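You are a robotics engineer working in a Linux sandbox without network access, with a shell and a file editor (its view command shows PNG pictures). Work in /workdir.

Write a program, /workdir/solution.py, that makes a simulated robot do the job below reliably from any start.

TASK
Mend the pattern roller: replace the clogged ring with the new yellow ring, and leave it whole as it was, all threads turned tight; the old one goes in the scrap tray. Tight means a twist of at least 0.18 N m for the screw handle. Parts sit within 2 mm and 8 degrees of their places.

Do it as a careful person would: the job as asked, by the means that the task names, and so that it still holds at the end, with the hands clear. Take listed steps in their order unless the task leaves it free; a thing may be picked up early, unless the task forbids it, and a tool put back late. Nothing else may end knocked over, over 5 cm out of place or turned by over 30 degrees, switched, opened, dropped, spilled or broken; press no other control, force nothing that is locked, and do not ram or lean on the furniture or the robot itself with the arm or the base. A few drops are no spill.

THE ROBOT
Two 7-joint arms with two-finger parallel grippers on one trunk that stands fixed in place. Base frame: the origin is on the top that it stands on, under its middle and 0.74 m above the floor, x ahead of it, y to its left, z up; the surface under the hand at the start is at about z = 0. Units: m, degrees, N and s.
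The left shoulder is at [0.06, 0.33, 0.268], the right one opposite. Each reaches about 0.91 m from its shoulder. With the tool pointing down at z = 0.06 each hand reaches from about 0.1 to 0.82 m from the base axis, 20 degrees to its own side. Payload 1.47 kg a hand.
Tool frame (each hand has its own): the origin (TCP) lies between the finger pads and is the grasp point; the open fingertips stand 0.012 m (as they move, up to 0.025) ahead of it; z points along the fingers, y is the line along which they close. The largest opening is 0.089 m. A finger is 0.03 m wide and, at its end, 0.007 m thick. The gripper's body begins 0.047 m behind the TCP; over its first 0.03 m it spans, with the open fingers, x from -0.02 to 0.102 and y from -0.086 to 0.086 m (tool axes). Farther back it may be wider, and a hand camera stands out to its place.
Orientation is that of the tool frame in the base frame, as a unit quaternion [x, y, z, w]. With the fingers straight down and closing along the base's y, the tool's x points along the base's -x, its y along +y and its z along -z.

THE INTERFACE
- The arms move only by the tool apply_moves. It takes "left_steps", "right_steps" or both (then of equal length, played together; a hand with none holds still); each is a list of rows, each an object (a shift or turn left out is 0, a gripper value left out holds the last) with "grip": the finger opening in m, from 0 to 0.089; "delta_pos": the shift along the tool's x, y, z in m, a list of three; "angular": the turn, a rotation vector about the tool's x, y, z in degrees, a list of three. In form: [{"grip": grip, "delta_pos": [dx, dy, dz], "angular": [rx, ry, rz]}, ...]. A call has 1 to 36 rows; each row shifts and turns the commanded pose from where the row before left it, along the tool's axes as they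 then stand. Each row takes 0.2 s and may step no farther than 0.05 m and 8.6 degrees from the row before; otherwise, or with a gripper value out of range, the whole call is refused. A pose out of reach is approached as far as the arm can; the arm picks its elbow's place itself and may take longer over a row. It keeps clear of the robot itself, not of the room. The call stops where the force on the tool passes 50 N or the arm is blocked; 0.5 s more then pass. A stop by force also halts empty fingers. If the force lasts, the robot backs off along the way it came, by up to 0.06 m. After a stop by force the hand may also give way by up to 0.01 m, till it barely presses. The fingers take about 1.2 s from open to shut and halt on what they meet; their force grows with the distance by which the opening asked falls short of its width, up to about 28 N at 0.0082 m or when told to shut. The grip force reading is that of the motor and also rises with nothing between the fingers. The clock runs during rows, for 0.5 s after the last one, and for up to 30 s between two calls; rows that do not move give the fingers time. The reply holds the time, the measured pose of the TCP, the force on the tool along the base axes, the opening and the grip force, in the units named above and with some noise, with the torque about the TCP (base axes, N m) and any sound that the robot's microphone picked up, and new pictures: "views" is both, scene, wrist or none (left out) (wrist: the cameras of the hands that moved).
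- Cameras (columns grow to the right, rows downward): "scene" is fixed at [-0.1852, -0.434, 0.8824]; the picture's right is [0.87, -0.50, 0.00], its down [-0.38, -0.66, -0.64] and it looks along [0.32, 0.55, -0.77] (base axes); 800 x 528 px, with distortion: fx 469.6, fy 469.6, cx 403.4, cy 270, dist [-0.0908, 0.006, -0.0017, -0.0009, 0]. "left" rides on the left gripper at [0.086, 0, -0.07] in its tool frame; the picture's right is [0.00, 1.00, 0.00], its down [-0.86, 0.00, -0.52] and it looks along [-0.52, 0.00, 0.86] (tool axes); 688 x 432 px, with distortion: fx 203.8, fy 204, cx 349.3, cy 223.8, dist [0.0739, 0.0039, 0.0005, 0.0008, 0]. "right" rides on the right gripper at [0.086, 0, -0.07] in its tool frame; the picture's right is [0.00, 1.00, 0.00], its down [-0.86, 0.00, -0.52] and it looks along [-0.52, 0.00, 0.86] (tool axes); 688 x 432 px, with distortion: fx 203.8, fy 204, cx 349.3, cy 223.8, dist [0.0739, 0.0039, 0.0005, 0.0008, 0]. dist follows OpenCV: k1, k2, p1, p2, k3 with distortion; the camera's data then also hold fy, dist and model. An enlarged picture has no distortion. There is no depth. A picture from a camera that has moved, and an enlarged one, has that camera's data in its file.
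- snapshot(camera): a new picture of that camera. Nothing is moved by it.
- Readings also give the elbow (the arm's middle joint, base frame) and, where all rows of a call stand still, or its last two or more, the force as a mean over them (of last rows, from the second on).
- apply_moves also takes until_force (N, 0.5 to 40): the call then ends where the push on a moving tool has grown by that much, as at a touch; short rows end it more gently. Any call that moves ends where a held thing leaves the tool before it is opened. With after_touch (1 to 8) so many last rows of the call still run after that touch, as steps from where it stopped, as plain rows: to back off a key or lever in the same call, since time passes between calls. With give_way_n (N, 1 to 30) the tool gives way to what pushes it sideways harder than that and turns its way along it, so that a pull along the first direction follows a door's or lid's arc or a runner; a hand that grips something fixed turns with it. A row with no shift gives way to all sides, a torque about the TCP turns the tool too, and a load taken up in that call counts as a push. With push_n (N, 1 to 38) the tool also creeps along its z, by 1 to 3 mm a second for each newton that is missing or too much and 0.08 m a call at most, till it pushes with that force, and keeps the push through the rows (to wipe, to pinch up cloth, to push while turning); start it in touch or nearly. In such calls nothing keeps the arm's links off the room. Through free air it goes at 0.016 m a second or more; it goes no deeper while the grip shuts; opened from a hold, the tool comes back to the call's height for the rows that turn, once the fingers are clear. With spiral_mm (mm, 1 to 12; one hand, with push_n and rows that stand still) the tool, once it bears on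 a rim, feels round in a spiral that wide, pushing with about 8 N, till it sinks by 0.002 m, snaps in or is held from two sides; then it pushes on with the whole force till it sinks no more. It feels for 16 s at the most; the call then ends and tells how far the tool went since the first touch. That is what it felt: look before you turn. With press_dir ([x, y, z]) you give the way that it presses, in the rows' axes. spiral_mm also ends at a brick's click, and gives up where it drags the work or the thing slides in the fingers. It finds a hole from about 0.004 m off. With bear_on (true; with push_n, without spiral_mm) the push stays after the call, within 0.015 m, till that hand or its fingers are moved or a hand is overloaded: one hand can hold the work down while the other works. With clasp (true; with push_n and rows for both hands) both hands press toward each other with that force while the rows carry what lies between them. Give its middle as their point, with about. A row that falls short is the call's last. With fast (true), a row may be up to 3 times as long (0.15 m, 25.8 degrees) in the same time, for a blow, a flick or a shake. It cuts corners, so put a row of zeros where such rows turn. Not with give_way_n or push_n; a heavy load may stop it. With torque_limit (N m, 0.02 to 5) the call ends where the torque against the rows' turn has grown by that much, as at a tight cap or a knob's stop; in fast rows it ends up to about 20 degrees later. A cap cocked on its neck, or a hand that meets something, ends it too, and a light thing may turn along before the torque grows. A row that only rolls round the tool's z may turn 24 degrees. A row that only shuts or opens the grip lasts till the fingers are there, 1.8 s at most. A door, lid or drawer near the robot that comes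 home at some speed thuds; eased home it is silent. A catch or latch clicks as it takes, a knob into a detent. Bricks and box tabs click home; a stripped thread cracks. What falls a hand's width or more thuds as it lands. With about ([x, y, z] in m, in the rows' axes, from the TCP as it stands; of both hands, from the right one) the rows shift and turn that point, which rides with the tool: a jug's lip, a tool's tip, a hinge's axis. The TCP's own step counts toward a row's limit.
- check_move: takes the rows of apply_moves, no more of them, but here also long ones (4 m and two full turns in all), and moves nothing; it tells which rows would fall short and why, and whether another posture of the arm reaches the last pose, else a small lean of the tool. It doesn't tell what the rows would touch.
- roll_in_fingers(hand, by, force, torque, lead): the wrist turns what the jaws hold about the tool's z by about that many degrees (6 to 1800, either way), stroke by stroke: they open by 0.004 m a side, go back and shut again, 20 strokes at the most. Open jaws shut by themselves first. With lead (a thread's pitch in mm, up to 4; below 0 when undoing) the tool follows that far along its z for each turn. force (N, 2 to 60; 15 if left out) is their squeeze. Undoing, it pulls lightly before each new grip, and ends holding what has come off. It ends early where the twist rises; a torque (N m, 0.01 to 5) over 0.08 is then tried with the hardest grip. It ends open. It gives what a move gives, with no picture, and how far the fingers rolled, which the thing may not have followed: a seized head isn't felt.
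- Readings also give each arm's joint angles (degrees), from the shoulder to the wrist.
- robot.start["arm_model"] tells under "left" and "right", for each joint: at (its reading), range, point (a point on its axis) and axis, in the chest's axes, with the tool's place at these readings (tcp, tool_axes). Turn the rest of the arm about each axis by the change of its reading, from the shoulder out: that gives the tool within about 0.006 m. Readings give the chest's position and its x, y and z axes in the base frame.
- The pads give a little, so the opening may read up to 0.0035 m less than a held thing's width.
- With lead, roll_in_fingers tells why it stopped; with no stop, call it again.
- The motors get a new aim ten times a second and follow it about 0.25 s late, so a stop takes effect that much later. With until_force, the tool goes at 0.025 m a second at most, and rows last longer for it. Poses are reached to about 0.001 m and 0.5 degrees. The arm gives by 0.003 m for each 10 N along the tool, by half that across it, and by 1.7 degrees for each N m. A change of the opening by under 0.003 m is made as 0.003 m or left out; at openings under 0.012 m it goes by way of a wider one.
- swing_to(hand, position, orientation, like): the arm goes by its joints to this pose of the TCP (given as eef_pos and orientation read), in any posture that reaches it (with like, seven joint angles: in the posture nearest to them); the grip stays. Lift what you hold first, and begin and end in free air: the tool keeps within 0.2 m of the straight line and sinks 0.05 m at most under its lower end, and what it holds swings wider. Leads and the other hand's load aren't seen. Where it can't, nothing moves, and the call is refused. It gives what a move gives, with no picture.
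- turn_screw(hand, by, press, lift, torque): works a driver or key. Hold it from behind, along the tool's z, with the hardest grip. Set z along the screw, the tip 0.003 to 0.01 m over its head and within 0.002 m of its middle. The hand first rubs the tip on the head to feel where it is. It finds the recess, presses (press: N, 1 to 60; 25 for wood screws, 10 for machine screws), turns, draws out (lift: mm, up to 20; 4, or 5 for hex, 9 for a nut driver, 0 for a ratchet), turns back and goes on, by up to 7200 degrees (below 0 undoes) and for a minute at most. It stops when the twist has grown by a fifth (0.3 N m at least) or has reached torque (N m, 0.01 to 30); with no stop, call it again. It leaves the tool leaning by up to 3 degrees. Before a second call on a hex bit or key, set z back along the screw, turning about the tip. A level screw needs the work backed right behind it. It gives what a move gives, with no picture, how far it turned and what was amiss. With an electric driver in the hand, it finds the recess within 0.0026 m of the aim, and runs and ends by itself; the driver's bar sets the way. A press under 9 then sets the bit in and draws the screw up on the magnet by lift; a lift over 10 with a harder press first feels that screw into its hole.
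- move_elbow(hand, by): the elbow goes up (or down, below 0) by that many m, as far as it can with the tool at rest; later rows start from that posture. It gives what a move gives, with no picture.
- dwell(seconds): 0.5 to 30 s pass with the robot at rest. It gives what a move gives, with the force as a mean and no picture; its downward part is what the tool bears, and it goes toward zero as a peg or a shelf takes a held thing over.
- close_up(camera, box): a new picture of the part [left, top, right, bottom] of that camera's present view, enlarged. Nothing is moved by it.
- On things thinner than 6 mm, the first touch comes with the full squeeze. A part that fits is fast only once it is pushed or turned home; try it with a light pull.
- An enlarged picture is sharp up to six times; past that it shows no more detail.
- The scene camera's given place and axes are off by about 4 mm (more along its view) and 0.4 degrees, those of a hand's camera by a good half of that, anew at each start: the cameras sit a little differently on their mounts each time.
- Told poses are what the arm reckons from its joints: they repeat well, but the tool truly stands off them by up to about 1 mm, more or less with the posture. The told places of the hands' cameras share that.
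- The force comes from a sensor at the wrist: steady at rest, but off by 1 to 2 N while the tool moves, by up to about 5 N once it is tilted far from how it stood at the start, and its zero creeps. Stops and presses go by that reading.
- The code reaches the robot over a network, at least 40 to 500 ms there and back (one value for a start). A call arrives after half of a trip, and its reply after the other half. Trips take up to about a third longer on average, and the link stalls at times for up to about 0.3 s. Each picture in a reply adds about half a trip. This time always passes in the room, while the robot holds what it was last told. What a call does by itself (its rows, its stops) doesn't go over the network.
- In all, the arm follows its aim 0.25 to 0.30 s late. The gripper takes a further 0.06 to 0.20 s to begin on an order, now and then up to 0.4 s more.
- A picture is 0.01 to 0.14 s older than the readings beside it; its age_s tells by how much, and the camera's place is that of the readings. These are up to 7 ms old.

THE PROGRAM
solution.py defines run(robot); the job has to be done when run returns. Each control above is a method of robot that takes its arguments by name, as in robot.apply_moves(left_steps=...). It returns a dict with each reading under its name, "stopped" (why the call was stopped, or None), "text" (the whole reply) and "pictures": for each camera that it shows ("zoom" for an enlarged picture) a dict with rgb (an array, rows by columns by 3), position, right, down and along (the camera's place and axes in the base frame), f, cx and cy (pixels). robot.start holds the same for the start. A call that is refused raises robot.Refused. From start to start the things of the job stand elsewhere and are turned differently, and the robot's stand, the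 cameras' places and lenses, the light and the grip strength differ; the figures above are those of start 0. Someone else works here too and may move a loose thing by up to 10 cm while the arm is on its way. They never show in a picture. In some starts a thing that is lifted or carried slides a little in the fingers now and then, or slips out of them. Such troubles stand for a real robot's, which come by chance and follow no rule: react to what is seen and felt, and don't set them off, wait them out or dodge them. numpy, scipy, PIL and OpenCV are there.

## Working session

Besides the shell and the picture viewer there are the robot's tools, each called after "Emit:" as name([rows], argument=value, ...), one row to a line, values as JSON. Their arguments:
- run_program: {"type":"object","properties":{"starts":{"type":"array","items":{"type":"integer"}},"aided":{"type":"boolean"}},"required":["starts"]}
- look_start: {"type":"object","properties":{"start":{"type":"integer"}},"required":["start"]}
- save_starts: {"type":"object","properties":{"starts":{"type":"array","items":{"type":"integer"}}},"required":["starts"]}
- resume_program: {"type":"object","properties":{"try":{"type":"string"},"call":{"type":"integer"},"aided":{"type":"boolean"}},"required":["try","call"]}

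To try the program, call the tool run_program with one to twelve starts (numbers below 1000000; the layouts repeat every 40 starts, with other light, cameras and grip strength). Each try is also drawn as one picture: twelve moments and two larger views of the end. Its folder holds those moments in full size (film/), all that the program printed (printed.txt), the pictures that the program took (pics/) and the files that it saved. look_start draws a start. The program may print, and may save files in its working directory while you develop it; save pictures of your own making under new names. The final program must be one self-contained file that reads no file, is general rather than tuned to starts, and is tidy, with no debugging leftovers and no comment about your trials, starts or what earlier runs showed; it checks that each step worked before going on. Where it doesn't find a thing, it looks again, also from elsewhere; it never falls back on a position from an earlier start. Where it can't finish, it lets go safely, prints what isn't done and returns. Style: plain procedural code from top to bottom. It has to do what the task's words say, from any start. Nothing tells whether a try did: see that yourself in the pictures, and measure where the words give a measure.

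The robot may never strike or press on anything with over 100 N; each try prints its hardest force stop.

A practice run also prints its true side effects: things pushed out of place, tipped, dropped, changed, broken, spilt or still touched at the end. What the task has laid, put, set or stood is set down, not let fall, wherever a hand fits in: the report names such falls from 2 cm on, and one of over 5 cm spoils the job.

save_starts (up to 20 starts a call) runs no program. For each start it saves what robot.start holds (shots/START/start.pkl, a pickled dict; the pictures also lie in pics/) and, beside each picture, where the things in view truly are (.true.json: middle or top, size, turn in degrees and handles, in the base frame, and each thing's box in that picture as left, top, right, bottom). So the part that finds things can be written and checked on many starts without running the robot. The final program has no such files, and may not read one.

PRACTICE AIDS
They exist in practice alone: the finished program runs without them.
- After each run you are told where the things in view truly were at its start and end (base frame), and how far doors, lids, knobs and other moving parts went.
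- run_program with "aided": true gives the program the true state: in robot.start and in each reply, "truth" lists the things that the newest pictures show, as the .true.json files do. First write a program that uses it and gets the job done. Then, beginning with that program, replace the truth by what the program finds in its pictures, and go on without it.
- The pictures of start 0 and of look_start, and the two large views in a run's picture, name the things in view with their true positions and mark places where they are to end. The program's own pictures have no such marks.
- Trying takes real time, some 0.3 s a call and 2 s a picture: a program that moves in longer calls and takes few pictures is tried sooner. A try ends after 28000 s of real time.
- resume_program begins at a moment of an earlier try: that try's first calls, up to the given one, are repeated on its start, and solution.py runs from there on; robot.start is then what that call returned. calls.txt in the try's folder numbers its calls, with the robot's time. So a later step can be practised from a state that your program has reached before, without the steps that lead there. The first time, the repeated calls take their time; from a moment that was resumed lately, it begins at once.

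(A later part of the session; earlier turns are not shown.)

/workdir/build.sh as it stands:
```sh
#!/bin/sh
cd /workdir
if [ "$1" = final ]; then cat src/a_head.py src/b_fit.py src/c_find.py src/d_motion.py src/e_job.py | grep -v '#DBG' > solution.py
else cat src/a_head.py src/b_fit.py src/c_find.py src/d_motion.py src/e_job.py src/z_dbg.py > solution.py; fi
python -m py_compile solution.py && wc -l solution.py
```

View /workdir/runs/056_start110/film.png

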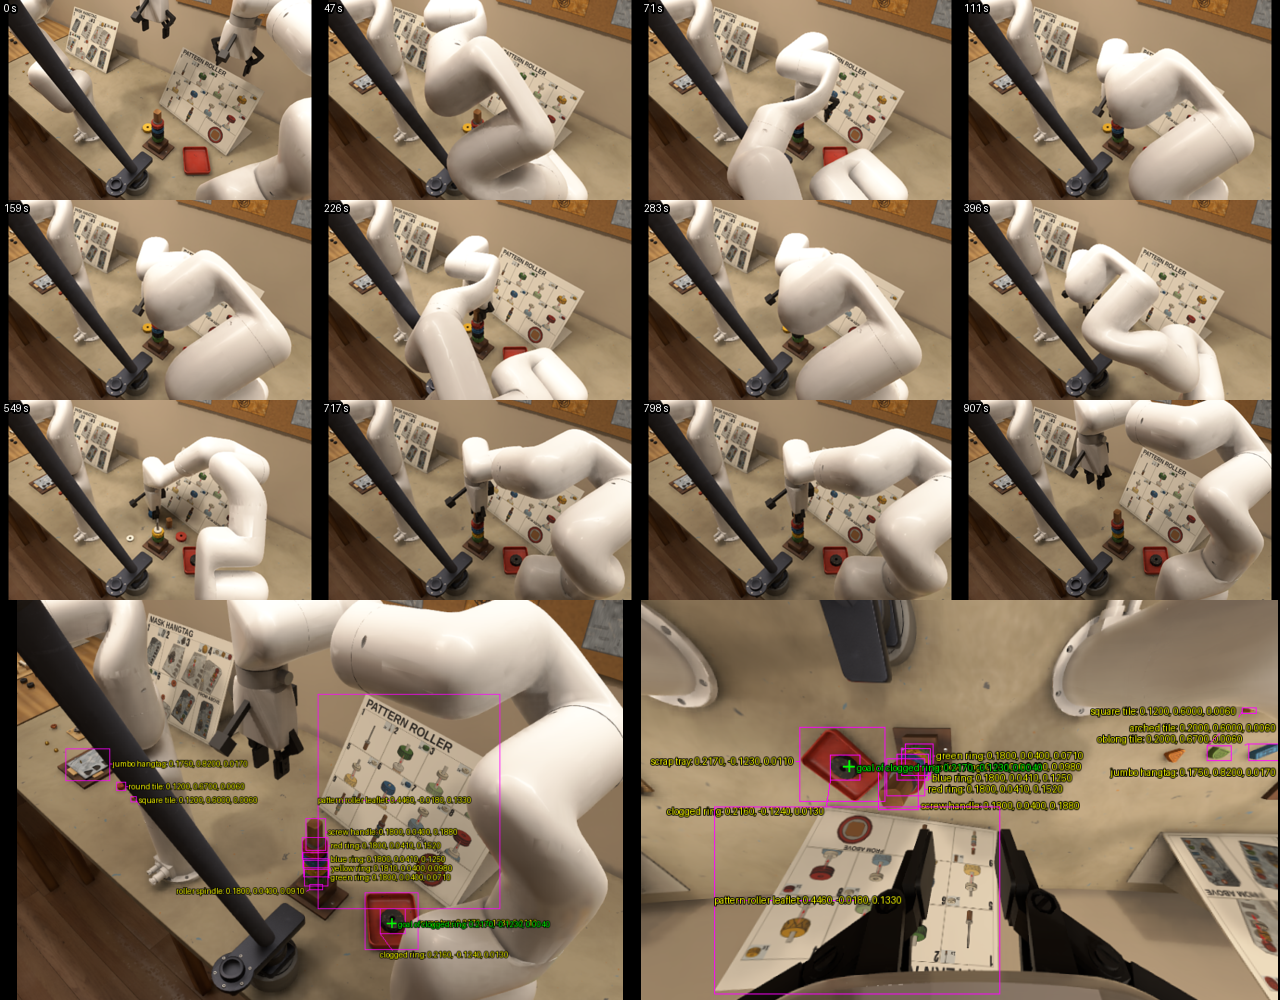

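Emit:
run_program(starts=[120,121,122,123,124,125,126,127,128,129,130,131])

```text
start 120: the program ran to its end; ended at 797 s after 503 calls; force stops 0; side effects: none; picture: runs/057_start120/film.png
truly, at the start (base frame, m): green ring middle [0.13, 0.14, 0.071], turned -90.0 degrees; yellow ring middle [0.201, -0.027, 0.009], turned -165.0 degrees; blue ring middle [0.13, 0.14, 0.125], turned -90.0 degrees; red ring middle [0.13, 0.14, 0.152], turned -90.0 degrees; screw handle middle [0.13, 0.14, 0.188], turned -90.0 degrees; clogged ring middle [0.13, 0.14, 0.098], turned -90.0 degrees; pattern roller leaflet middle [0.396, 0.269, 0.133], turned -71.0 degrees
truly, at the end (base frame, m): green ring middle [0.13, 0.14, 0.071], turned -93.0 degrees; yellow ring middle [0.131, 0.14, 0.098], turned 164.0 degrees; blue ring middle [0.13, 0.14, 0.125], turned -89.0 degrees; red ring middle [0.13, 0.141, 0.152], turned -91.0 degrees; screw handle middle [0.13, 0.14, 0.188], turned 5.0 degrees; clogged ring middle [0.082, -0.154, 0.013], turned -18.0 degrees; scrap top [0.08, -0.16, 0.004], turned -90.0 degrees; pattern roller leaflet middle [0.396, 0.269, 0.133], turned -71.0 degrees; round tile middle [0.07, 0.77, 0.006], turned -90.0 degrees; jumbo hangtag middle [0.125, 0.92, 0.017], turned -90.0 degrees; square tile middle [0.07, 0.7, 0.006], turned -65.0 degrees; triangular tile middle [0.152, 0.631, 0.006], turned -70.0 degrees; scrap tray middle [0.08, -0.16, 0.011], turned -90.0 degrees; hangtag leaflet middle [0.439, 0.92, 0.133], turned -90.0 degrees
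The handle took 6.2 turns and a twist of 0.34 N m.
The roller is mended: the yellow ring is in, the handle is tight, the clogged ring is in the tray.

start 121: the program ran to its end; ended at 1000 s after 636 calls; force stops 0; side effects: none; picture: runs/057_start121/film.png
truly, at the start (base frame, m): green ring middle [0.13, 0.14, 0.071], turned -90.0 degrees; spacer middle [0.13, 0.14, 0.084], turned -90.0 degrees; yellow ring middle [0.232, 0.086, 0.009], turned 98.0 degrees; spacer middle [0.13, 0.14, 0.111], turned -90.0 degrees; blue ring middle [0.13, 0.14, 0.125], turned -90.0 degrees; spacer middle [0.13, 0.14, 0.138], turned -90.0 degrees; red ring middle [0.13, 0.14, 0.152], turned -90.0 degrees; screw handle middle [0.13, 0.14, 0.188], turned -90.0 degrees; clogged ring middle [0.13, 0.14, 0.098], turned -90.0 degrees; scrap top [0.08, -0.16, 0.004], turned -90.0 degrees; pattern roller leaflet middle [0.415, 0.185, 0.133], turned -102.0 degrees
truly, at the end (base frame, m): green ring middle [0.13, 0.14, 0.071], turned -90.0 degrees; spacer middle [0.13, 0.14, 0.084], turned -90.0 degrees; yellow ring middle [0.131, 0.14, 0.098], turned 131.0 degrees; spacer middle [0.13, 0.141, 0.111], turned -90.0 degrees; blue ring middle [0.13, 0.14, 0.125], turned -90.0 degrees; spacer middle [0.13, 0.141, 0.138], turned -77.0 degrees; red ring middle [0.13, 0.14, 0.152], turned -120.0 degrees; screw handle middle [0.161, 0.023, 0.015], turned 59.0 degrees; clogged ring middle [0.082, -0.159, 0.013], turned -32.0 degrees; scrap top [0.08, -0.16, 0.004], turned -90.0 degrees; roller spindle middle [0.13, 0.14, 0.091], turned -90.0 degrees; scrap tray middle [0.08, -0.16, 0.011], turned -90.0 degrees; oblong tile middle [0.15, 0.77, 0.006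], turned -55.0 degrees; pattern roller leaflet middle [0.415, 0.185, 0.133], turned -102.0 degrees; round tile middle [0.07, 0.77, 0.006], turned -90.0 degrees; arched tile middle [0.15, 0.7, 0.006], turned -110.0 degrees
Looking again: something is in the way of the handle
Looking again: something is in the way of the handle
Looking again: something is in the way of the handle
Looking again: something is in the way of the handle
Looking again: something is in the way of the handle
Looking again: something is in the way of the handle
Looking again: something is in the way of the handle
Looking again: something is in the way of the handle
Looking again: something is in the way of the handle
Stopped: the handle could not be brought to the spindle
Not done: handle to the spindle

start 122: the program ran to its end; ended at 843 s after 515 calls; force stops 0; side effects: none; picture: runs/057_start122/film.png
truly, at the start (base frame, m): green ring middle [0.18, 0.04, 0.071], turned -90.0 degrees; yellow ring middle [0.249, 0.124, 0.009], turned -46.0 degrees; blue ring middle [0.18, 0.04, 0.125], turned -90.0 degrees; red ring middle [0.18, 0.04, 0.152], turned -90.0 degrees; screw handle middle [0.18, 0.04, 0.188], turned -90.0 degrees; clogged ring middle [0.18, 0.04, 0.098], turned -90.0 degrees; scrap top [0.271, -0.12, 0.004], turned 113.0 degrees; pattern roller leaflet middle [0.49, -0.043, 0.133], turned -93.0 degrees; scrap tray middle [0.271, -0.12, 0.011], turned 113.0 degrees; roller spindle middle [0.18, 0.04, 0.091], turned -90.0 degrees
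truly, at the end (base frame, m): green ring middle [0.18, 0.04, 0.071], turned -93.0 degrees; yellow ring middle [0.18, 0.039, 0.098], turned 59.0 degrees; blue ring middle [0.18, 0.04, 0.125], turned -88.0 degrees; red ring middle [0.18, 0.04, 0.152], turned -94.0 degrees; screw handle middle [0.18, 0.04, 0.188], turned 32.0 degrees; clogged ring middle [0.267, -0.119, 0.013], turned -78.0 degrees; scrap top [0.271, -0.12, 0.004], turned 113.0 degrees; roller spindle middle [0.18, 0.04, 0.091], turned -93.0 degrees; jumbo hangtag middle [0.175, 0.82, 0.017], turned -90.0 degrees; oblong tile middle [0.2, 0.67, 0.006], turned -55.0 degrees; scrap tray middle [0.271, -0.12, 0.011], turned 113.0 degrees; square tile middle [0.12, 0.6, 0.006], turned -65.0 degrees; pattern roller leaflet middle [0.49, -0.043, 0.133], turned -93.0 degrees; arched tile middle [0.2, 0.6, 0.006], turned -110.0 degrees
Looking again: the yellow ring is no longer where it was
The handle took 6.1 turns and a twist of 0.36 N m.
The roller is mended: the yellow ring is in, the handle is tight, the clogged ring is in the tray.

start 123: the program ran to its end; ended at 1081 s after 667 calls; force stops 0; side effects: none; picture: runs/057_start123/film.png
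truly, at the start (base frame, m): green ring middle [0.08, 0.09, 0.071], turned -90.0 degrees; yellow ring middle [0.149, -0.03, 0.009], turned -128.0 degrees; blue ring middle [0.08, 0.09, 0.125], turned -90.0 degrees; red ring middle [0.08, 0.09, 0.152], turned -90.0 degrees; screw handle middle [0.08, 0.09, 0.188], turned -90.0 degrees; clogged ring middle [0.08, 0.09, 0.098], turned -90.0 degrees; scrap top [0.081, -0.144, 0.004], turned 99.0 degrees; pattern roller leaflet middle [0.321, 0.026, 0.133], turned -83.0 degrees
truly, at the end (base frame, m): green ring middle [0.08, 0.09, 0.071], turned -93.0 degrees; yellow ring middle [0.08, 0.09, 0.098], turned -160.0 degrees; blue ring middle [0.08, 0.09, 0.125], turned -81.0 degrees; red ring middle [0.08, 0.09, 0.152], turned -87.0 degrees; screw handle middle [0.08, 0.09, 0.188], turned 7.0 degrees; clogged ring middle [0.082, -0.144, 0.013], turned 37.0 degrees; scrap top [0.081, -0.144, 0.004], turned 99.0 degrees; pattern roller leaflet middle [0.321, 0.026, 0.133], turned -83.0 degrees; oblong tile middle [0.1, 0.72, 0.006], turned -55.0 degrees; hangtag leaflet middle [0.389, 0.87, 0.133], turned -90.0 degrees; round tile middle [0.02, 0.72, 0.006], turned -90.0 degrees; arched tile middle [0.1, 0.65, 0.006], turned -110.0 degrees; scrap tray middle [0.081, -0.144, 0.011], turned 99.0 degrees; square tile middle [0.02, 0.65, 0.006], turned -65.0 degrees; triangular tile middle [0.102, 0.581, 0.006], turned -70.0 degrees
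Looking again: something is in the way of the clogged ring
Looking again: something is in the way of the clogged ring
Looking again: something is in the way of the clogged ring
Looking again: the fingers did not close on the yellow ring
The handle took 6.2 turns and a twist of 0.36 N m.
The roller is mended: the yellow ring is in, the handle is tight, the clogged ring is in the tray.

start 124: the program ran to its end; ended at 983 s after 506 calls; force stops 0; side effects: none; picture: runs/057_start124/film.png
truly, at the start (base frame, m): green ring middle [0.18, 0.14, 0.071], turned -90.0 degrees; spacer middle [0.18, 0.14, 0.084], turned -90.0 degrees; yellow ring middle [0.245, 0.065, 0.009], turned 161.0 degrees; blue ring middle [0.18, 0.14, 0.125], turned -90.0 degrees; red ring middle [0.18, 0.14, 0.152], turned -90.0 degrees; screw handle middle [0.18, 0.14, 0.188], turned -90.0 degrees; clogged ring middle [0.18, 0.14, 0.098], turned -90.0 degrees; scrap top [0.249, -0.068, 0.004], turned -75.0 degrees; pattern roller leaflet middle [0.467, 0.192, 0.133], turned -81.0 degrees; roller spindle middle [0.18, 0.14, 0.091], turned -90.0 degrees; scrap tray middle [0.249, -0.068, 0.011], turned -75.0 degrees; triangular tile middle [0.202, 0.631, 0.006], turned -70.0 degrees; arched tile middle [0.2, 0.7, 0.006], turned -110.0 degrees
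truly, at the end (base frame, m): green ring middle [0.18, 0.14, 0.071], turned -92.0 degrees; spacer middle [0.18, 0.14, 0.084], turned -92.0 degrees; yellow ring middle [0.18, 0.14, 0.098], turned 148.0 degrees; blue ring middle [0.18, 0.141, 0.125], turned -88.0 degrees; red ring middle [0.18, 0.14, 0.152], turned -94.0 degrees; screw handle middle [0.18, 0.14, 0.188], turned 6.0 degrees; clogged ring middle [0.25, -0.064, 0.013], turned -78.0 degrees; scrap top [0.249, -0.068, 0.004], turned -75.0 degrees; roller spindle middle [0.18, 0.14, 0.091], turned -93.0 degrees; scrap tray middle [0.249, -0.068, 0.011], turned -75.0 degrees; oblong tile middle [0.2, 0.77, 0.006], turned -55.0 degrees; pattern roller leaflet middle [0.467, 0.192, 0.133], turned -81.0 degrees; square tile middle [0.12, 0.7, 0.006], turned -65.0 degrees; arched tile middle [0.2, 0.7, 0.006], turned -110.0 degrees; jumbo hangtag middle [0.175, 0.92, 0.017], turned -90.0 degrees; triangular tile middle [0.202, 0.631, 0.006], turned -70.0 degrees
The handle took 6.2 turns and a twist of 0.33 N m.
The roller is mended: the yellow ring is in, the handle is tight, the clogged ring is in the tray.

start 125: the program ran to its end; ended at 841 s after 530 calls; force stops 0; side effects: none; picture: runs/057_start125/film.png
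truly, at the start (base frame, m): green ring middle [0.07, -0.14, 0.071], turned 90.0 degrees; yellow ring middle [0.15, -0.034, 0.009], turned -21.0 degrees; blue ring middle [0.07, -0.14, 0.125], turned 90.0 degrees; red ring middle [0.07, -0.14, 0.152], turned 90.0 degrees; screw handle middle [0.07, -0.14, 0.188], turned 90.0 degrees; clogged ring middle [0.07, -0.14, 0.098], turned 90.0 degrees; scrap tray middle [0.12, 0.16, 0.011], turned 90.0 degrees
truly, at the end (base frame, m): green ring middle [0.07, -0.14, 0.071], turned 88.0 degrees; yellow ring middle [0.07, -0.14, 0.098], turned 0.0 degrees; blue ring middle [0.07, -0.14, 0.125], turned 87.0 degrees; red ring middle [0.07, -0.14, 0.152], turned 87.0 degrees; screw handle middle [0.07, -0.14, 0.188], turned 59.0 degrees; clogged ring middle [0.122, 0.158, 0.013], turned 36.0 degrees; scrap top [0.12, 0.16, 0.004], turned 90.0 degrees; round tile middle [0.13, -0.77, 0.006], turned 90.0 degrees; oblong tile middle [0.05, -0.77, 0.006], turned 125.0 degrees; square tile middle [0.13, -0.7, 0.006], turned 115.0 degrees; jumbo hangtag middle [0.075, -0.92, 0.017], turned 90.0 degrees; arched tile middle [0.05, -0.7, 0.006], turned 70.0 degrees; oval tile middle [0.13, -0.63, 0.006], turned 60.0 degrees; triangular tile middle [0.048, -0.631, 0.006], turned 110.0 degrees; scrap tray middle [0.12, 0.16, 0.011], turned 90.0 degrees
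The handle took 6.2 turns and a twist of 0.32 N m.
The roller is mended: the yellow ring is in, the handle is tight, the clogged ring is in the tray.

start 126: the program ran to its end; ended at 845 s after 537 calls; force stops 0; side effects: none; picture: runs/057_start126/film.png
truly, at the start (base frame, m): green ring middle [0.13, 0.14, 0.071], turned -90.0 degrees; yellow ring middle [0.015, 0.148, 0.009], turned 92.0 degrees; blue ring middle [0.13, 0.14, 0.125], turned -90.0 degrees; red ring middle [0.13, 0.14, 0.152], turned -90.0 degrees; screw handle middle [0.13, 0.14, 0.188], turned -90.0 degrees; clogged ring middle [0.13, 0.14, 0.098], turned -90.0 degrees; pattern roller leaflet middle [0.428, 0.185, 0.133], turned -84.0 degrees; roller spindle middle [0.13, 0.14, 0.091], turned -90.0 degrees
truly, at the end (base frame, m): green ring middle [0.13, 0.14, 0.071], turned -93.0 degrees; yellow ring middle [0.13, 0.14, 0.098], turned 100.0 degrees; blue ring middle [0.13, 0.14, 0.125], turned -89.0 degrees; red ring middle [0.13, 0.14, 0.152], turned -95.0 degrees; screw handle middle [0.13, 0.14, 0.188], turned 5.0 degrees; clogged ring middle [0.078, -0.157, 0.013], turned -18.0 degrees; scrap top [0.08, -0.16, 0.004], turned -90.0 degrees; roller spindle middle [0.13, 0.14, 0.091], turned -93.0 degrees; pattern roller leaflet middle [0.428, 0.185, 0.133], turned -84.0 degrees; oblong tile middle [0.15, 0.77, 0.006], turned -55.0 degrees; round tile middle [0.07, 0.77, 0.006], turned -90.0 degrees; arched tile middle [0.15, 0.7, 0.006], turned -110.0 degrees; jumbo hangtag middle [0.125, 0.92, 0.017], turned -90.0 degrees; square tile middle [0.07, 0.7, 0.006], turned -65.0 degrees; triangular tile middle [0.152, 0.631, 0.006], turned -70.0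 degrees; oval tile middle [0.07, 0.63, 0.006], turned -120.0 degrees
The handle took 6.2 turns and a twist of 0.38 N m.
The roller is mended: the yellow ring is in, the handle is tight, the clogged ring is in the tray.

start 127: the program ran to its end; ended at 1047 s after 535 calls; force stops 0; side effects: none; picture: runs/057_start127/film.png
truly, at the start (base frame, m): green ring middle [0.13, 0.14, 0.071], turned -90.0 degrees; yellow ring middle [0.184, -0.102, 0.009], turned -138.0 degrees; blue ring middle [0.13, 0.14, 0.125], turned -90.0 degrees; red ring middle [0.13, 0.14, 0.152], turned -90.0 degrees; screw handle middle [0.13, 0.14, 0.188], turned -90.0 degrees; clogged ring middle [0.13, 0.14, 0.098], turned -90.0 degrees; pattern roller leaflet middle [0.424, 0.135, 0.133], turned -83.0 degrees
truly, at the end (base frame, m): green ring middle [0.13, 0.14, 0.071], turned -93.0 degrees; yellow ring middle [0.13, 0.139, 0.098], turned -166.0 degrees; blue ring middle [0.13, 0.14, 0.125], turned -93.0 degrees; red ring middle [0.13, 0.14, 0.152], turned -88.0 degrees; screw handle middle [0.13, 0.14, 0.188], turned -128.0 degrees; clogged ring middle [0.081, -0.157, 0.013], turned -32.0 degrees; scrap top [0.08, -0.16, 0.004], turned -90.0 degrees; pattern roller leaflet middle [0.424, 0.135, 0.133], turned -83.0 degrees; oblong tile middle [0.15, 0.77, 0.006], turned -55.0 degrees; round tile middle [0.07, 0.77, 0.006], turned -90.0 degrees; jumbo hangtag middle [0.125, 0.92, 0.017], turned -90.0 degrees; square tile middle [0.07, 0.7, 0.006], turned -65.0 degrees; triangular tile middle [0.152, 0.631, 0.006], turned -70.0 degrees; scrap tray middle [0.08, -0.16, 0.011], turned -90.0 degrees; hangtag leaflet middle [0.439, 0.92,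 0.133], turned -90.0 degrees
Looking again: the handle slipped out of the fingers
The handle took 6.1 turns and a twist of 0.33 N m.
The roller is mended: the yellow ring is in, the handle is tight, the clogged ring is in the tray.

start 128: the program ran to its end; ended at 996 s after 508 calls; force stops 0; side effects: none; picture: runs/057_start128/film.png
truly, at the start (base frame, m): green ring middle [0.13, 0.14, 0.071], turned -90.0 degrees; spacer middle [0.13, 0.14, 0.084], turned -90.0 degrees; yellow ring middle [0.221, 0.148, 0.009], turned 21.0 degrees; spacer middle [0.13, 0.14, 0.111], turned -90.0 degrees; blue ring middle [0.13, 0.14, 0.125], turned -90.0 degrees; spacer middle [0.13, 0.14, 0.138], turned -90.0 degrees; red ring middle [0.13, 0.14, 0.152], turned -90.0 degrees; screw handle middle [0.13, 0.14, 0.188], turned -90.0 degrees; clogged ring middle [0.13, 0.14, 0.098], turned -90.0 degrees; scrap top [0.08, -0.16, 0.004], turned -90.0 degrees; pattern roller leaflet middle [0.411, 0.228, 0.133], turned -97.0 degrees
truly, at the end (base frame, m): green ring middle [0.13, 0.14, 0.071], turned -93.0 degrees; spacer middle [0.13, 0.14, 0.084], turned -93.0 degrees; yellow ring middle [0.13, 0.14, 0.098], turned 37.0 degrees; spacer middle [0.131, 0.14, 0.111], turned -91.0 degrees; blue ring middle [0.13, 0.14, 0.125], turned -92.0 degrees; spacer middle [0.13, 0.141, 0.138], turned -93.0 degrees; red ring middle [0.13, 0.141, 0.152], turned -93.0 degrees; screw handle middle [0.13, 0.14, 0.188], turned 3.0 degrees; clogged ring middle [0.079, -0.161, 0.013], turned -18.0 degrees; scrap top [0.08, -0.16, 0.004], turned -90.0 degrees; roller spindle middle [0.13, 0.14, 0.091], turned -93.0 degrees; pattern roller leaflet middle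 [0.411, 0.228, 0.133], turned -97.0 degrees; oblong tile middle [0.15, 0.77, 0.006], turned -55.0 degrees; round tile middle [0.07, 0.77, 0.006], turned -90.0 degrees; arched tile middle [0.15, 0.7, 0.006], turned -110.0 degrees; jumbo hangtag middle [0.125, 0.92, 0.017], turned -90.0 degrees
The handle took 6.2 turns and a twist of 0.32 N m.
The roller is mended: the yellow ring is in, the handle is tight, the clogged ring is in the tray.

start 129: the program ran to its end; ended at 760 s after 476 calls; force stops 0; side effects: none; picture: runs/057_start129/film.png
truly, at the start (base frame, m): green ring middle [0.13, 0.14, 0.071], turned -90.0 degrees; spacer middle [0.13, 0.14, 0.084], turned -90.0 degrees; yellow ring middle [0.089, 0.014, 0.009], turned -5.0 degrees; spacer middle [0.13, 0.14, 0.111], turned -90.0 degrees; blue ring middle [0.13, 0.14, 0.125], turned -90.0 degrees; spacer middle [0.13, 0.14, 0.138], turned -90.0 degrees; red ring middle [0.13, 0.14, 0.152], turned -90.0 degrees; screw handle middle [0.13, 0.14, 0.188], turned -90.0 degrees; clogged ring middle [0.13, 0.14, 0.098], turned -90.0 degrees; scrap top [0.08, -0.16, 0.004], turned -90.0 degrees; pattern roller leaflet middle [0.381, 0.123, 0.133], turned -95.0 degrees
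truly, at the end (base frame, m): green ring middle [0.13, 0.14, 0.071], turned -93.0 degrees; spacer middle [0.13, 0.14, 0.084], turned -93.0 degrees; yellow ring middle [0.13, 0.14, 0.098], turned -57.0 degrees; spacer middle [0.13, 0.14, 0.111], turned -92.0 degrees; blue ring middle [0.13, 0.14, 0.125], turned -92.0 degrees; spacer middle [0.131, 0.14, 0.138], turned -81.0 degrees; red ring middle [0.13, 0.14, 0.152], turned -88.0 degrees; screw handle middle [0.13, 0.14, 0.188], turned 36.0 degrees; clogged ring middle [0.078, -0.163, 0.013], turned -1.0 degrees; scrap top [0.08, -0.16, 0.004], turned -90.0 degrees; pattern roller leaflet middle [0.381, 0.123, 0.133], turned -95.0 degrees; oblong tile middle [0.15, 0.77, 0.006], turned -55.0 degrees; round tile middle [0.07, 0.77, 0.006], turned -90.0 degrees; arched tile middle [0.15, 0.7, 0.006], turned -110.0 degrees; jumbo hangtag middle [0.125, 0.92, 0.017], turned -90.0 degrees; square tile middle [0.07, 0.7, 0.006], turned -65.0 degrees
The handle took 6.1 turns and a twist of 0.32 N m.
The roller is mended: the yellow ring is in, the handle is tight, the clogged ring is in the tray.

start 130: the program ran to its end; ended at 888 s after 502 calls; force stops 0; side effects: none; picture: runs/057_start130/film.png
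truly, at the start (base frame, m): green ring middle [0.08, 0.09, 0.071], turned -90.0 degrees; yellow ring middle [0.184, -0.015, 0.009], turned 117.0 degrees; spacer middle [0.08, 0.09, 0.111], turned -90.0 degrees; blue ring middle [0.08, 0.09, 0.125], turned -90.0 degrees; spacer middle [0.08, 0.09, 0.138], turned -90.0 degrees; red ring middle [0.08, 0.09, 0.152], turned -90.0 degrees; screw handle middle [0.08, 0.09, 0.188], turned -90.0 degrees; clogged ring middle [0.08, 0.09, 0.098], turned -90.0 degrees; scrap top [0.136, -0.119, 0.004], turned 180.0 degrees; pattern roller leaflet middle [0.378, 0.077, 0.133], turned -89.0 degrees; scrap tray middle [0.136, -0.119, 0.011], turned 180.0 degrees; triangular tile middle [0.102, 0.581, 0.006], turned -70.0 degrees
truly, at the end (base frame, m): green ring middle [0.08, 0.09, 0.071], turned -93.0 degrees; yellow ring middle [0.08, 0.091, 0.098], turned 88.0 degrees; spacer middle [0.08, 0.09, 0.111], turned -92.0 degrees; blue ring middle [0.08, 0.09, 0.125], turned -92.0 degrees; spacer middle [0.08, 0.09, 0.138], turned -92.0 degrees; red ring middle [0.08, 0.09, 0.152], turned -93.0 degrees; screw handle middle [0.08, 0.09, 0.188], turned 8.0 degrees; clogged ring middle [0.14, -0.115, 0.013], turned -48.0 degrees; scrap top [0.136, -0.119, 0.004], turned 180.0 degrees; pattern roller leaflet middle [0.378, 0.077, 0.133], turned -89.0 degrees; jumbo hangtag middle [0.075, 0.87, 0.017], turned -90.0 degrees; oblong tile middle [0.1, 0.72, 0.006], turned -55.0 degrees; hangtag leaflet middle [0.389, 0.87, 0.133], turned -90.0 degrees; scrap tray middle [0.136, -0.119, 0.011], turned 180.0 degrees; round tile middle [0.02, 0.72, 0.006], turned -90.0 degrees; arched tile middle [0.1, 0.65, 0.006], turned -110.0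 degrees
The handle took 6.2 turns and a twist of 0.36 N m.
The roller is mended: the yellow ring is in, the handle is tight, the clogged ring is in the tray.

start 131: the program ran to its end; ended at 845 s after 499 calls; force stops 0; side effects: none; picture: runs/057_start131/film.png
truly, at the start (base frame, m): green ring middle [0.18, 0.14, 0.071], turned -90.0 degrees; spacer middle [0.18, 0.14, 0.084], turned -90.0 degrees; yellow ring middle [0.188, -0.025, 0.009], turned 36.0 degrees; spacer middle [0.18, 0.14, 0.111], turned -90.0 degrees; blue ring middle [0.18, 0.14, 0.125], turned -90.0 degrees; spacer middle [0.18, 0.14, 0.138], turned -90.0 degrees; red ring middle [0.18, 0.14, 0.152], turned -90.0 degrees; screw handle middle [0.18, 0.14, 0.188], turned -90.0 degrees; clogged ring middle [0.18, 0.14, 0.098], turned -90.0 degrees; scrap top [0.13, -0.16, 0.004], turned -90.0 degrees; pattern roller leaflet middle [0.433, 0.232, 0.133], turned -72.0 degrees; roller spindle middle [0.18, 0.14, 0.091], turned -90.0 degrees
truly, at the end (base frame, m): green ring middle [0.18, 0.14, 0.071], turned -93.0 degrees; yellow ring middle [0.181, 0.14, 0.098], turned 6.0 degrees; blue ring middle [0.18, 0.14, 0.125], turned -92.0 degrees; spacer middle [0.18, 0.141, 0.138], turned -93.0 degrees; red ring middle [0.18, 0.14, 0.152], turned -92.0 degrees; screw handle middle [0.18, 0.14, 0.188], turned 7.0 degrees; clogged ring middle [0.133, -0.157, 0.013], turned -33.0 degrees; scrap top [0.13, -0.16, 0.004], turned -90.0 degrees; pattern roller leaflet middle [0.433, 0.232, 0.133], turned -72.0 degrees; round tile middle [0.12, 0.77, 0.006], turned -90.0 degrees; oblong tile middle [0.2, 0.77, 0.006], turned -55.0 degrees; square tile middle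 [0.12, 0.7, 0.006], turned -65.0 degrees; arched tile middle [0.2, 0.7, 0.006], turned -110.0 degrees; jumbo hangtag middle [0.175, 0.92, 0.017], turned -90.0 degrees; oval tile middle [0.12, 0.63, 0.006], turned -120.0 degrees; triangular tile middle [0.202, 0.631, 0.006], turned -70.0 degrees
The handle took 6.2 turns and a twist of 0.34 N m.
The roller is mended: the yellow ring is in, the handle is tight, the clogged ring is in the tray.
```

View /workdir/runs/057_start121/film.png

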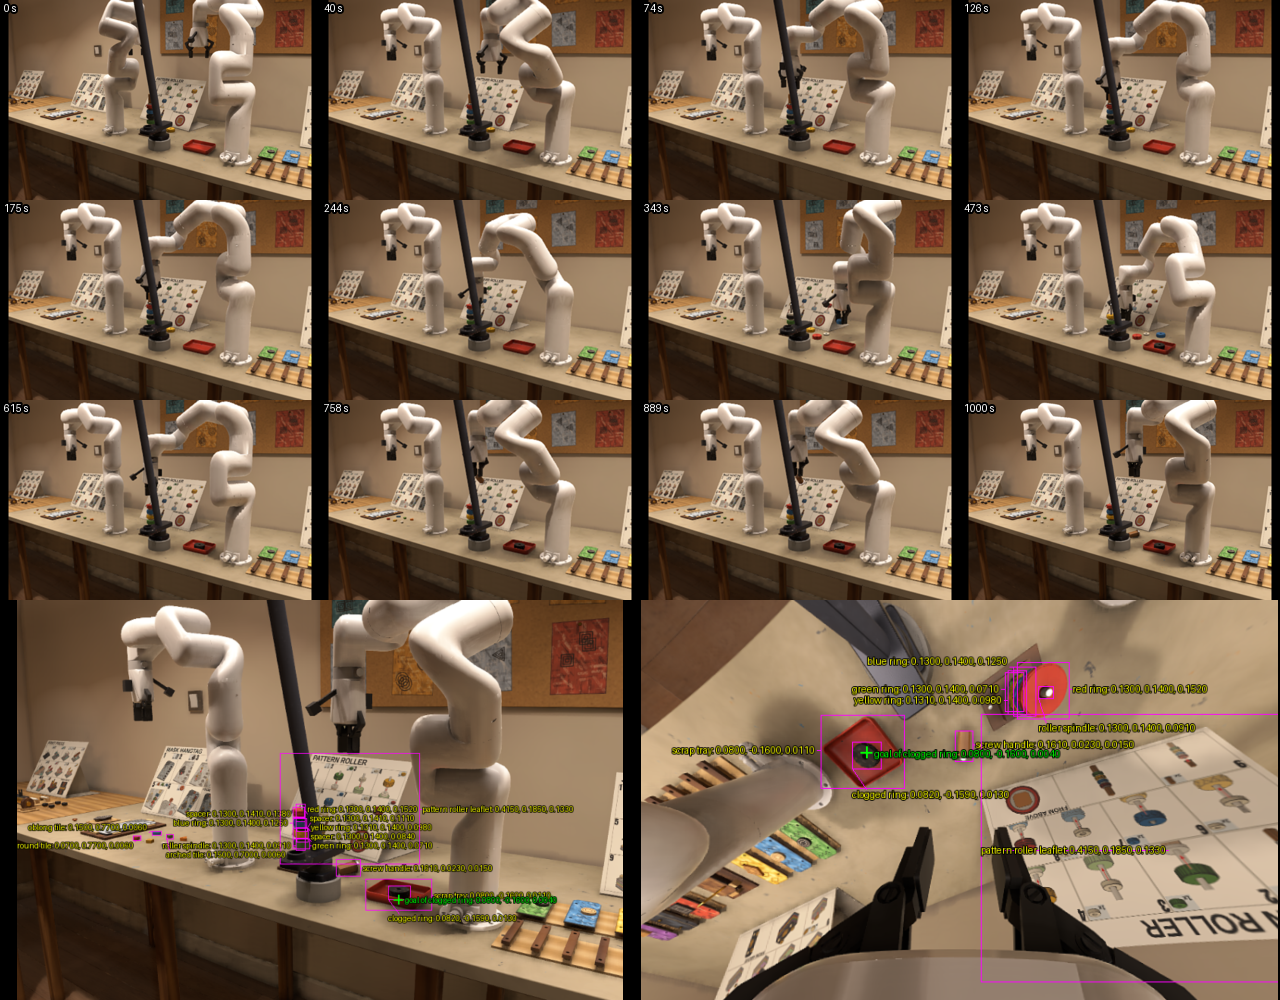

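```bash
cd /workdir && ./build.sh && ls runs/057_start121/pics | grep png | tail -75 | tr '\n' ' '
```

```text
1552 solution.py
204_zoom.png 214_zoom.png 225_zoom.png 235_zoom.png 249_zoom.png 258_zoom.png 267_right.png 270_zoom.png 281_zoom.png 292_zoom.png 301_zoom.png 306_zoom.png 319_zoom.png 326_zoom.png 331_zoom.png 344_zoom.png 352_zoom.png 357_zoom.png 370_zoom.png 379_zoom.png 385_zoom.png 394_zoom.png 404_zoom.png 409_zoom.png 418_zoom.png 423_zoom.png 432_right.png 436_right.png 440_right.png 444_right.png 449_zoom.png 454_zoom.png 463_right.png 467_right.png 471_right.png 475_right.png 480_zoom.png 485_zoom.png 499_right.png 503_right.png 507_right.png 512_right.png 517_zoom.png 522_zoom.png 530_right.png 534_right.png 538_right.png 542_right.png 548_zoom.png 553_zoom.png 561_right.png 565_right.png 569_right.png 573_right.png 578_zoom.png 584_zoom.png 597_right.png 601_right.png 605_right.png 609_right.png 615_zoom.png 620_zoom.png 628_right.png 632_right.png 636_right.png 640_right.png 645_zoom.png 651_zoom.png 659_right.png 663_right.png 667_right.png 671_right.png 676_zoom.png 681_zoom.png 688_zoom.png 
```

Emit:
run_program(starts=[121,123], aided=true)

```text
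start 121: the program ran to its end; ended at 921 s after 552 calls; force stops 0; side effects: none; picture: runs/058_start121/film.png
truly, at the start (base frame, m): green ring middle [0.13, 0.14, 0.071], turned -90.0 degrees; spacer middle [0.13, 0.14, 0.084], turned -90.0 degrees; yellow ring middle [0.232, 0.086, 0.009], turned 98.0 degrees; spacer middle [0.13, 0.14, 0.111], turned -90.0 degrees; blue ring middle [0.13, 0.14, 0.125], turned -90.0 degrees; spacer middle [0.13, 0.14, 0.138], turned -90.0 degrees; red ring middle [0.13, 0.14, 0.152], turned -90.0 degrees; screw handle middle [0.13, 0.14, 0.188], turned -90.0 degrees; clogged ring middle [0.13, 0.14, 0.098], turned -90.0 degrees; scrap top [0.08, -0.16, 0.004], turned -90.0 degrees; pattern roller leaflet middle [0.415, 0.185, 0.133], turned -102.0 degrees
truly, at the end (base frame, m): green ring middle [0.13, 0.14, 0.071], turned -93.0 degrees; spacer middle [0.13, 0.14, 0.084], turned -93.0 degrees; yellow ring middle [0.13, 0.14, 0.098], turned 124.0 degrees; spacer middle [0.13, 0.14, 0.111], turned -81.0 degrees; blue ring middle [0.13, 0.14, 0.125], turned -82.0 degrees; spacer middle [0.13, 0.14, 0.138], turned -93.0 degrees; red ring middle [0.13, 0.14, 0.152], turned -89.0 degrees; screw handle middle [0.13, 0.14, 0.188], turned -8.0 degrees; clogged ring middle [0.081, -0.157, 0.013], turned -15.0 degrees; scrap top [0.08, -0.16, 0.004], turned -90.0 degrees; roller spindle middle [0.13, 0.14, 0.091], turned -93.0 degrees; pattern roller leaflet middle [0.415, 0.185, 0.133], turned -102.0 degrees; oblong tile middle [0.15, 0.77, 0.006], turned -55.0 degrees; round tile middle [0.07, 0.77, 0.006], turned -90.0 degrees; arched tile middle [0.15, 0.7, 0.006], turned -110.0 degrees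; jumbo hangtag middle [0.125, 0.92, 0.017], turned -90.0 degrees
Looking again: the fingers did not close on the yellow ring
   at 454.5 [ 0.23   0.081  0.03  75.    40.   ] None | [0.193, 0.038, 0.009] y97.0 t0
The handle took 6.1 turns and a twist of 0.39 N m.
The roller is mended: the yellow ring is in, the handle is tight, the clogged ring is in the tray.

start 123: the program ran to its end; ended at 1043 s after 636 calls; force stops 0; side effects: none; picture: runs/058_start123/film.png
truly, at the start (base frame, m): green ring middle [0.08, 0.09, 0.071], turned -90.0 degrees; yellow ring middle [0.149, -0.03, 0.009], turned -128.0 degrees; blue ring middle [0.08, 0.09, 0.125], turned -90.0 degrees; red ring middle [0.08, 0.09, 0.152], turned -90.0 degrees; screw handle middle [0.08, 0.09, 0.188], turned -90.0 degrees; clogged ring middle [0.08, 0.09, 0.098], turned -90.0 degrees; scrap top [0.081, -0.144, 0.004], turned 99.0 degrees; pattern roller leaflet middle [0.321, 0.026, 0.133], turned -83.0 degrees
truly, at the end (base frame, m): green ring middle [0.08, 0.09, 0.071], turned -92.0 degrees; yellow ring middle [0.08, 0.09, 0.098], turned -141.0 degrees; blue ring middle [0.08, 0.091, 0.125], turned -92.0 degrees; red ring middle [0.081, 0.09, 0.152], turned -81.0 degrees; screw handle middle [0.08, 0.09, 0.188], turned 9.0 degrees; clogged ring middle [0.08, -0.141, 0.013], turned 34.0 degrees; scrap top [0.081, -0.144, 0.004], turned 99.0 degrees; pattern roller leaflet middle [0.321, 0.026, 0.133], turned -83.0 degrees; oblong tile middle [0.1, 0.72, 0.006], turned -55.0 degrees; hangtag leaflet middle [0.389, 0.87, 0.133], turned -90.0 degrees; round tile middle [0.02, 0.72, 0.006], turned -90.0 degrees; arched tile middle [0.1, 0.65, 0.006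], turned -110.0 degrees; scrap tray middle [0.081, -0.144, 0.011], turned 99.0 degrees; square tile middle [0.02, 0.65, 0.006], turned -65.0 degrees; triangular tile middle [0.102, 0.581, 0.006], turned -70.0 degrees
SHORT [  0.085  -0.147   0.025 150.     40.   ] [  52.1  -48.9  -19.1  181.1   26.1   63.1 -124.4]
SHORT [  0.085  -0.147   0.025 150.     40.   ] [  52.   -49.   -19.1  181.    26.    63.2 -124.3]
Looking again: something is in the way of the clogged ring
   at 439.9 [  0.085  -0.147   0.067 150.     40.   ] None | [0.081, -0.144, 0.083] y-33.0 t1
SHORT [  0.087  -0.145   0.024 150.     40.   ] [  51.6  -47.6  -17.8  180.7   27.9   62.7 -125.8]
SHORT [  0.087  -0.145   0.024 150.     40.   ] [  51.6  -47.6  -17.8  180.7   27.9   62.7 -125.8]
Looking again: something is in the way of the clogged ring
   at 483.9 [  0.087  -0.145   0.066 150.     40.   ] None | [0.082, -0.142, 0.082] y-33.0 t0
SHORT [  0.087  -0.145   0.025 150.     40.   ] [  51.5  -47.6  -17.6  180.5   28.    63.  -125.7]
SHORT [  0.087  -0.145   0.025 150.     40.   ] [  51.5  -47.6  -17.6  180.5   28.    63.  -125.7]
Looking again: something is in the way of the clogged ring
   at 528.0 [  0.087  -0.145   0.067 150.     40.   ] None | [0.082, -0.142, 0.083] y-33.0 t1
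The handle took 6.2 turns and a twist of 0.34 N m.
The roller is mended: the yellow ring is in, the handle is tight, the clogged ring is in the tray.
```

```bash
cd /workdir && python3 - <<'EOF'
from PIL import Image, ImageDraw
n=[404,409,418,423,449,454,480,485,688]
W=Image.new('RGB',(3*520,3*327))
for i,k in enumerate(n):
    im=Image.open(f'runs/057_start121/pics/{k}_zoom.png').convert('RGB').resize((520,327)); ImageDraw.Draw(im).text((5,5),str(k),fill='white'); W.paste(im,(i%3*520,i//3*327))
W.save('/tmp/m.png')
EOF
grep -n "close_up" runs/057_start121/calls.txt | tail -26 | tr '\n' ' '; sed -n 345,385p runs/057_start121/calls.txt | paste - - - -
```

```text
311:311 548.6 s close_up 323:323 567.4 s close_up 332:332 581.4 s close_up 337:337 588.1 s close_up 346:346 602.6 s close_up 355:355 616.1 s close_up 360:360 622.7 s close_up 369:369 637.5 s close_up 374:374 644.4 s close_up 399:399 673.9 s close_up 404:404 680.9 s close_up 429:429 710.3 s close_up 434:434 717.2 s close_up 464:464 765.9 s close_up 469:469 772.9 s close_up 494:494 802.5 s close_up 499:499 809.5 s close_up 524:524 839.4 s close_up 529:529 846.5 s close_up 559:559 894.0 s close_up 564:564 901.0 s close_up 589:589 930.8 s close_up 594:594 937.9 s close_up 619:619 967.2 s close_up 624:624 974.3 s close_up 631:631 982.6 s close_up 345 602.4 s apply_moves	346 602.6 s close_up	347 604.5 s apply_moves	348 605.8 s apply_moves
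349 607.2 s apply_moves	350 608.5 s apply_moves	351 611.7 s apply_moves	352 613.4 s apply_moves
353 614.7 s apply_moves	354 615.9 s apply_moves	355 616.1 s close_up	356 618.2 s apply_moves
357 618.4 s check_move	358 621.4 s apply_moves	359 622.5 s apply_moves	360 622.7 s close_up
361 624.9 s apply_moves	362 627.6 s apply_moves	363 629.5 s apply_moves	364 631.5 s apply_moves
365 631.7 s check_move	366 634.8 s apply_moves	367 636.2 s apply_moves	368 637.3 s apply_moves
369 637.5 s close_up	370 638.8 s check_move	371 641.7 s apply_moves	372 643.0 s apply_moves
373 644.2 s apply_moves	374 644.4 s close_up	375 646.8 s apply_moves	376 647.9 s apply_moves
377 650.6 s apply_moves	378 650.8 s check_move	379 651.0 s check_move	380 654.6 s apply_moves
381 655.7 s apply_moves	382 655.9 s snapshot	383 656.2 s check_move	384 658.4 s apply_moves
385 659.5 s apply_moves			
```

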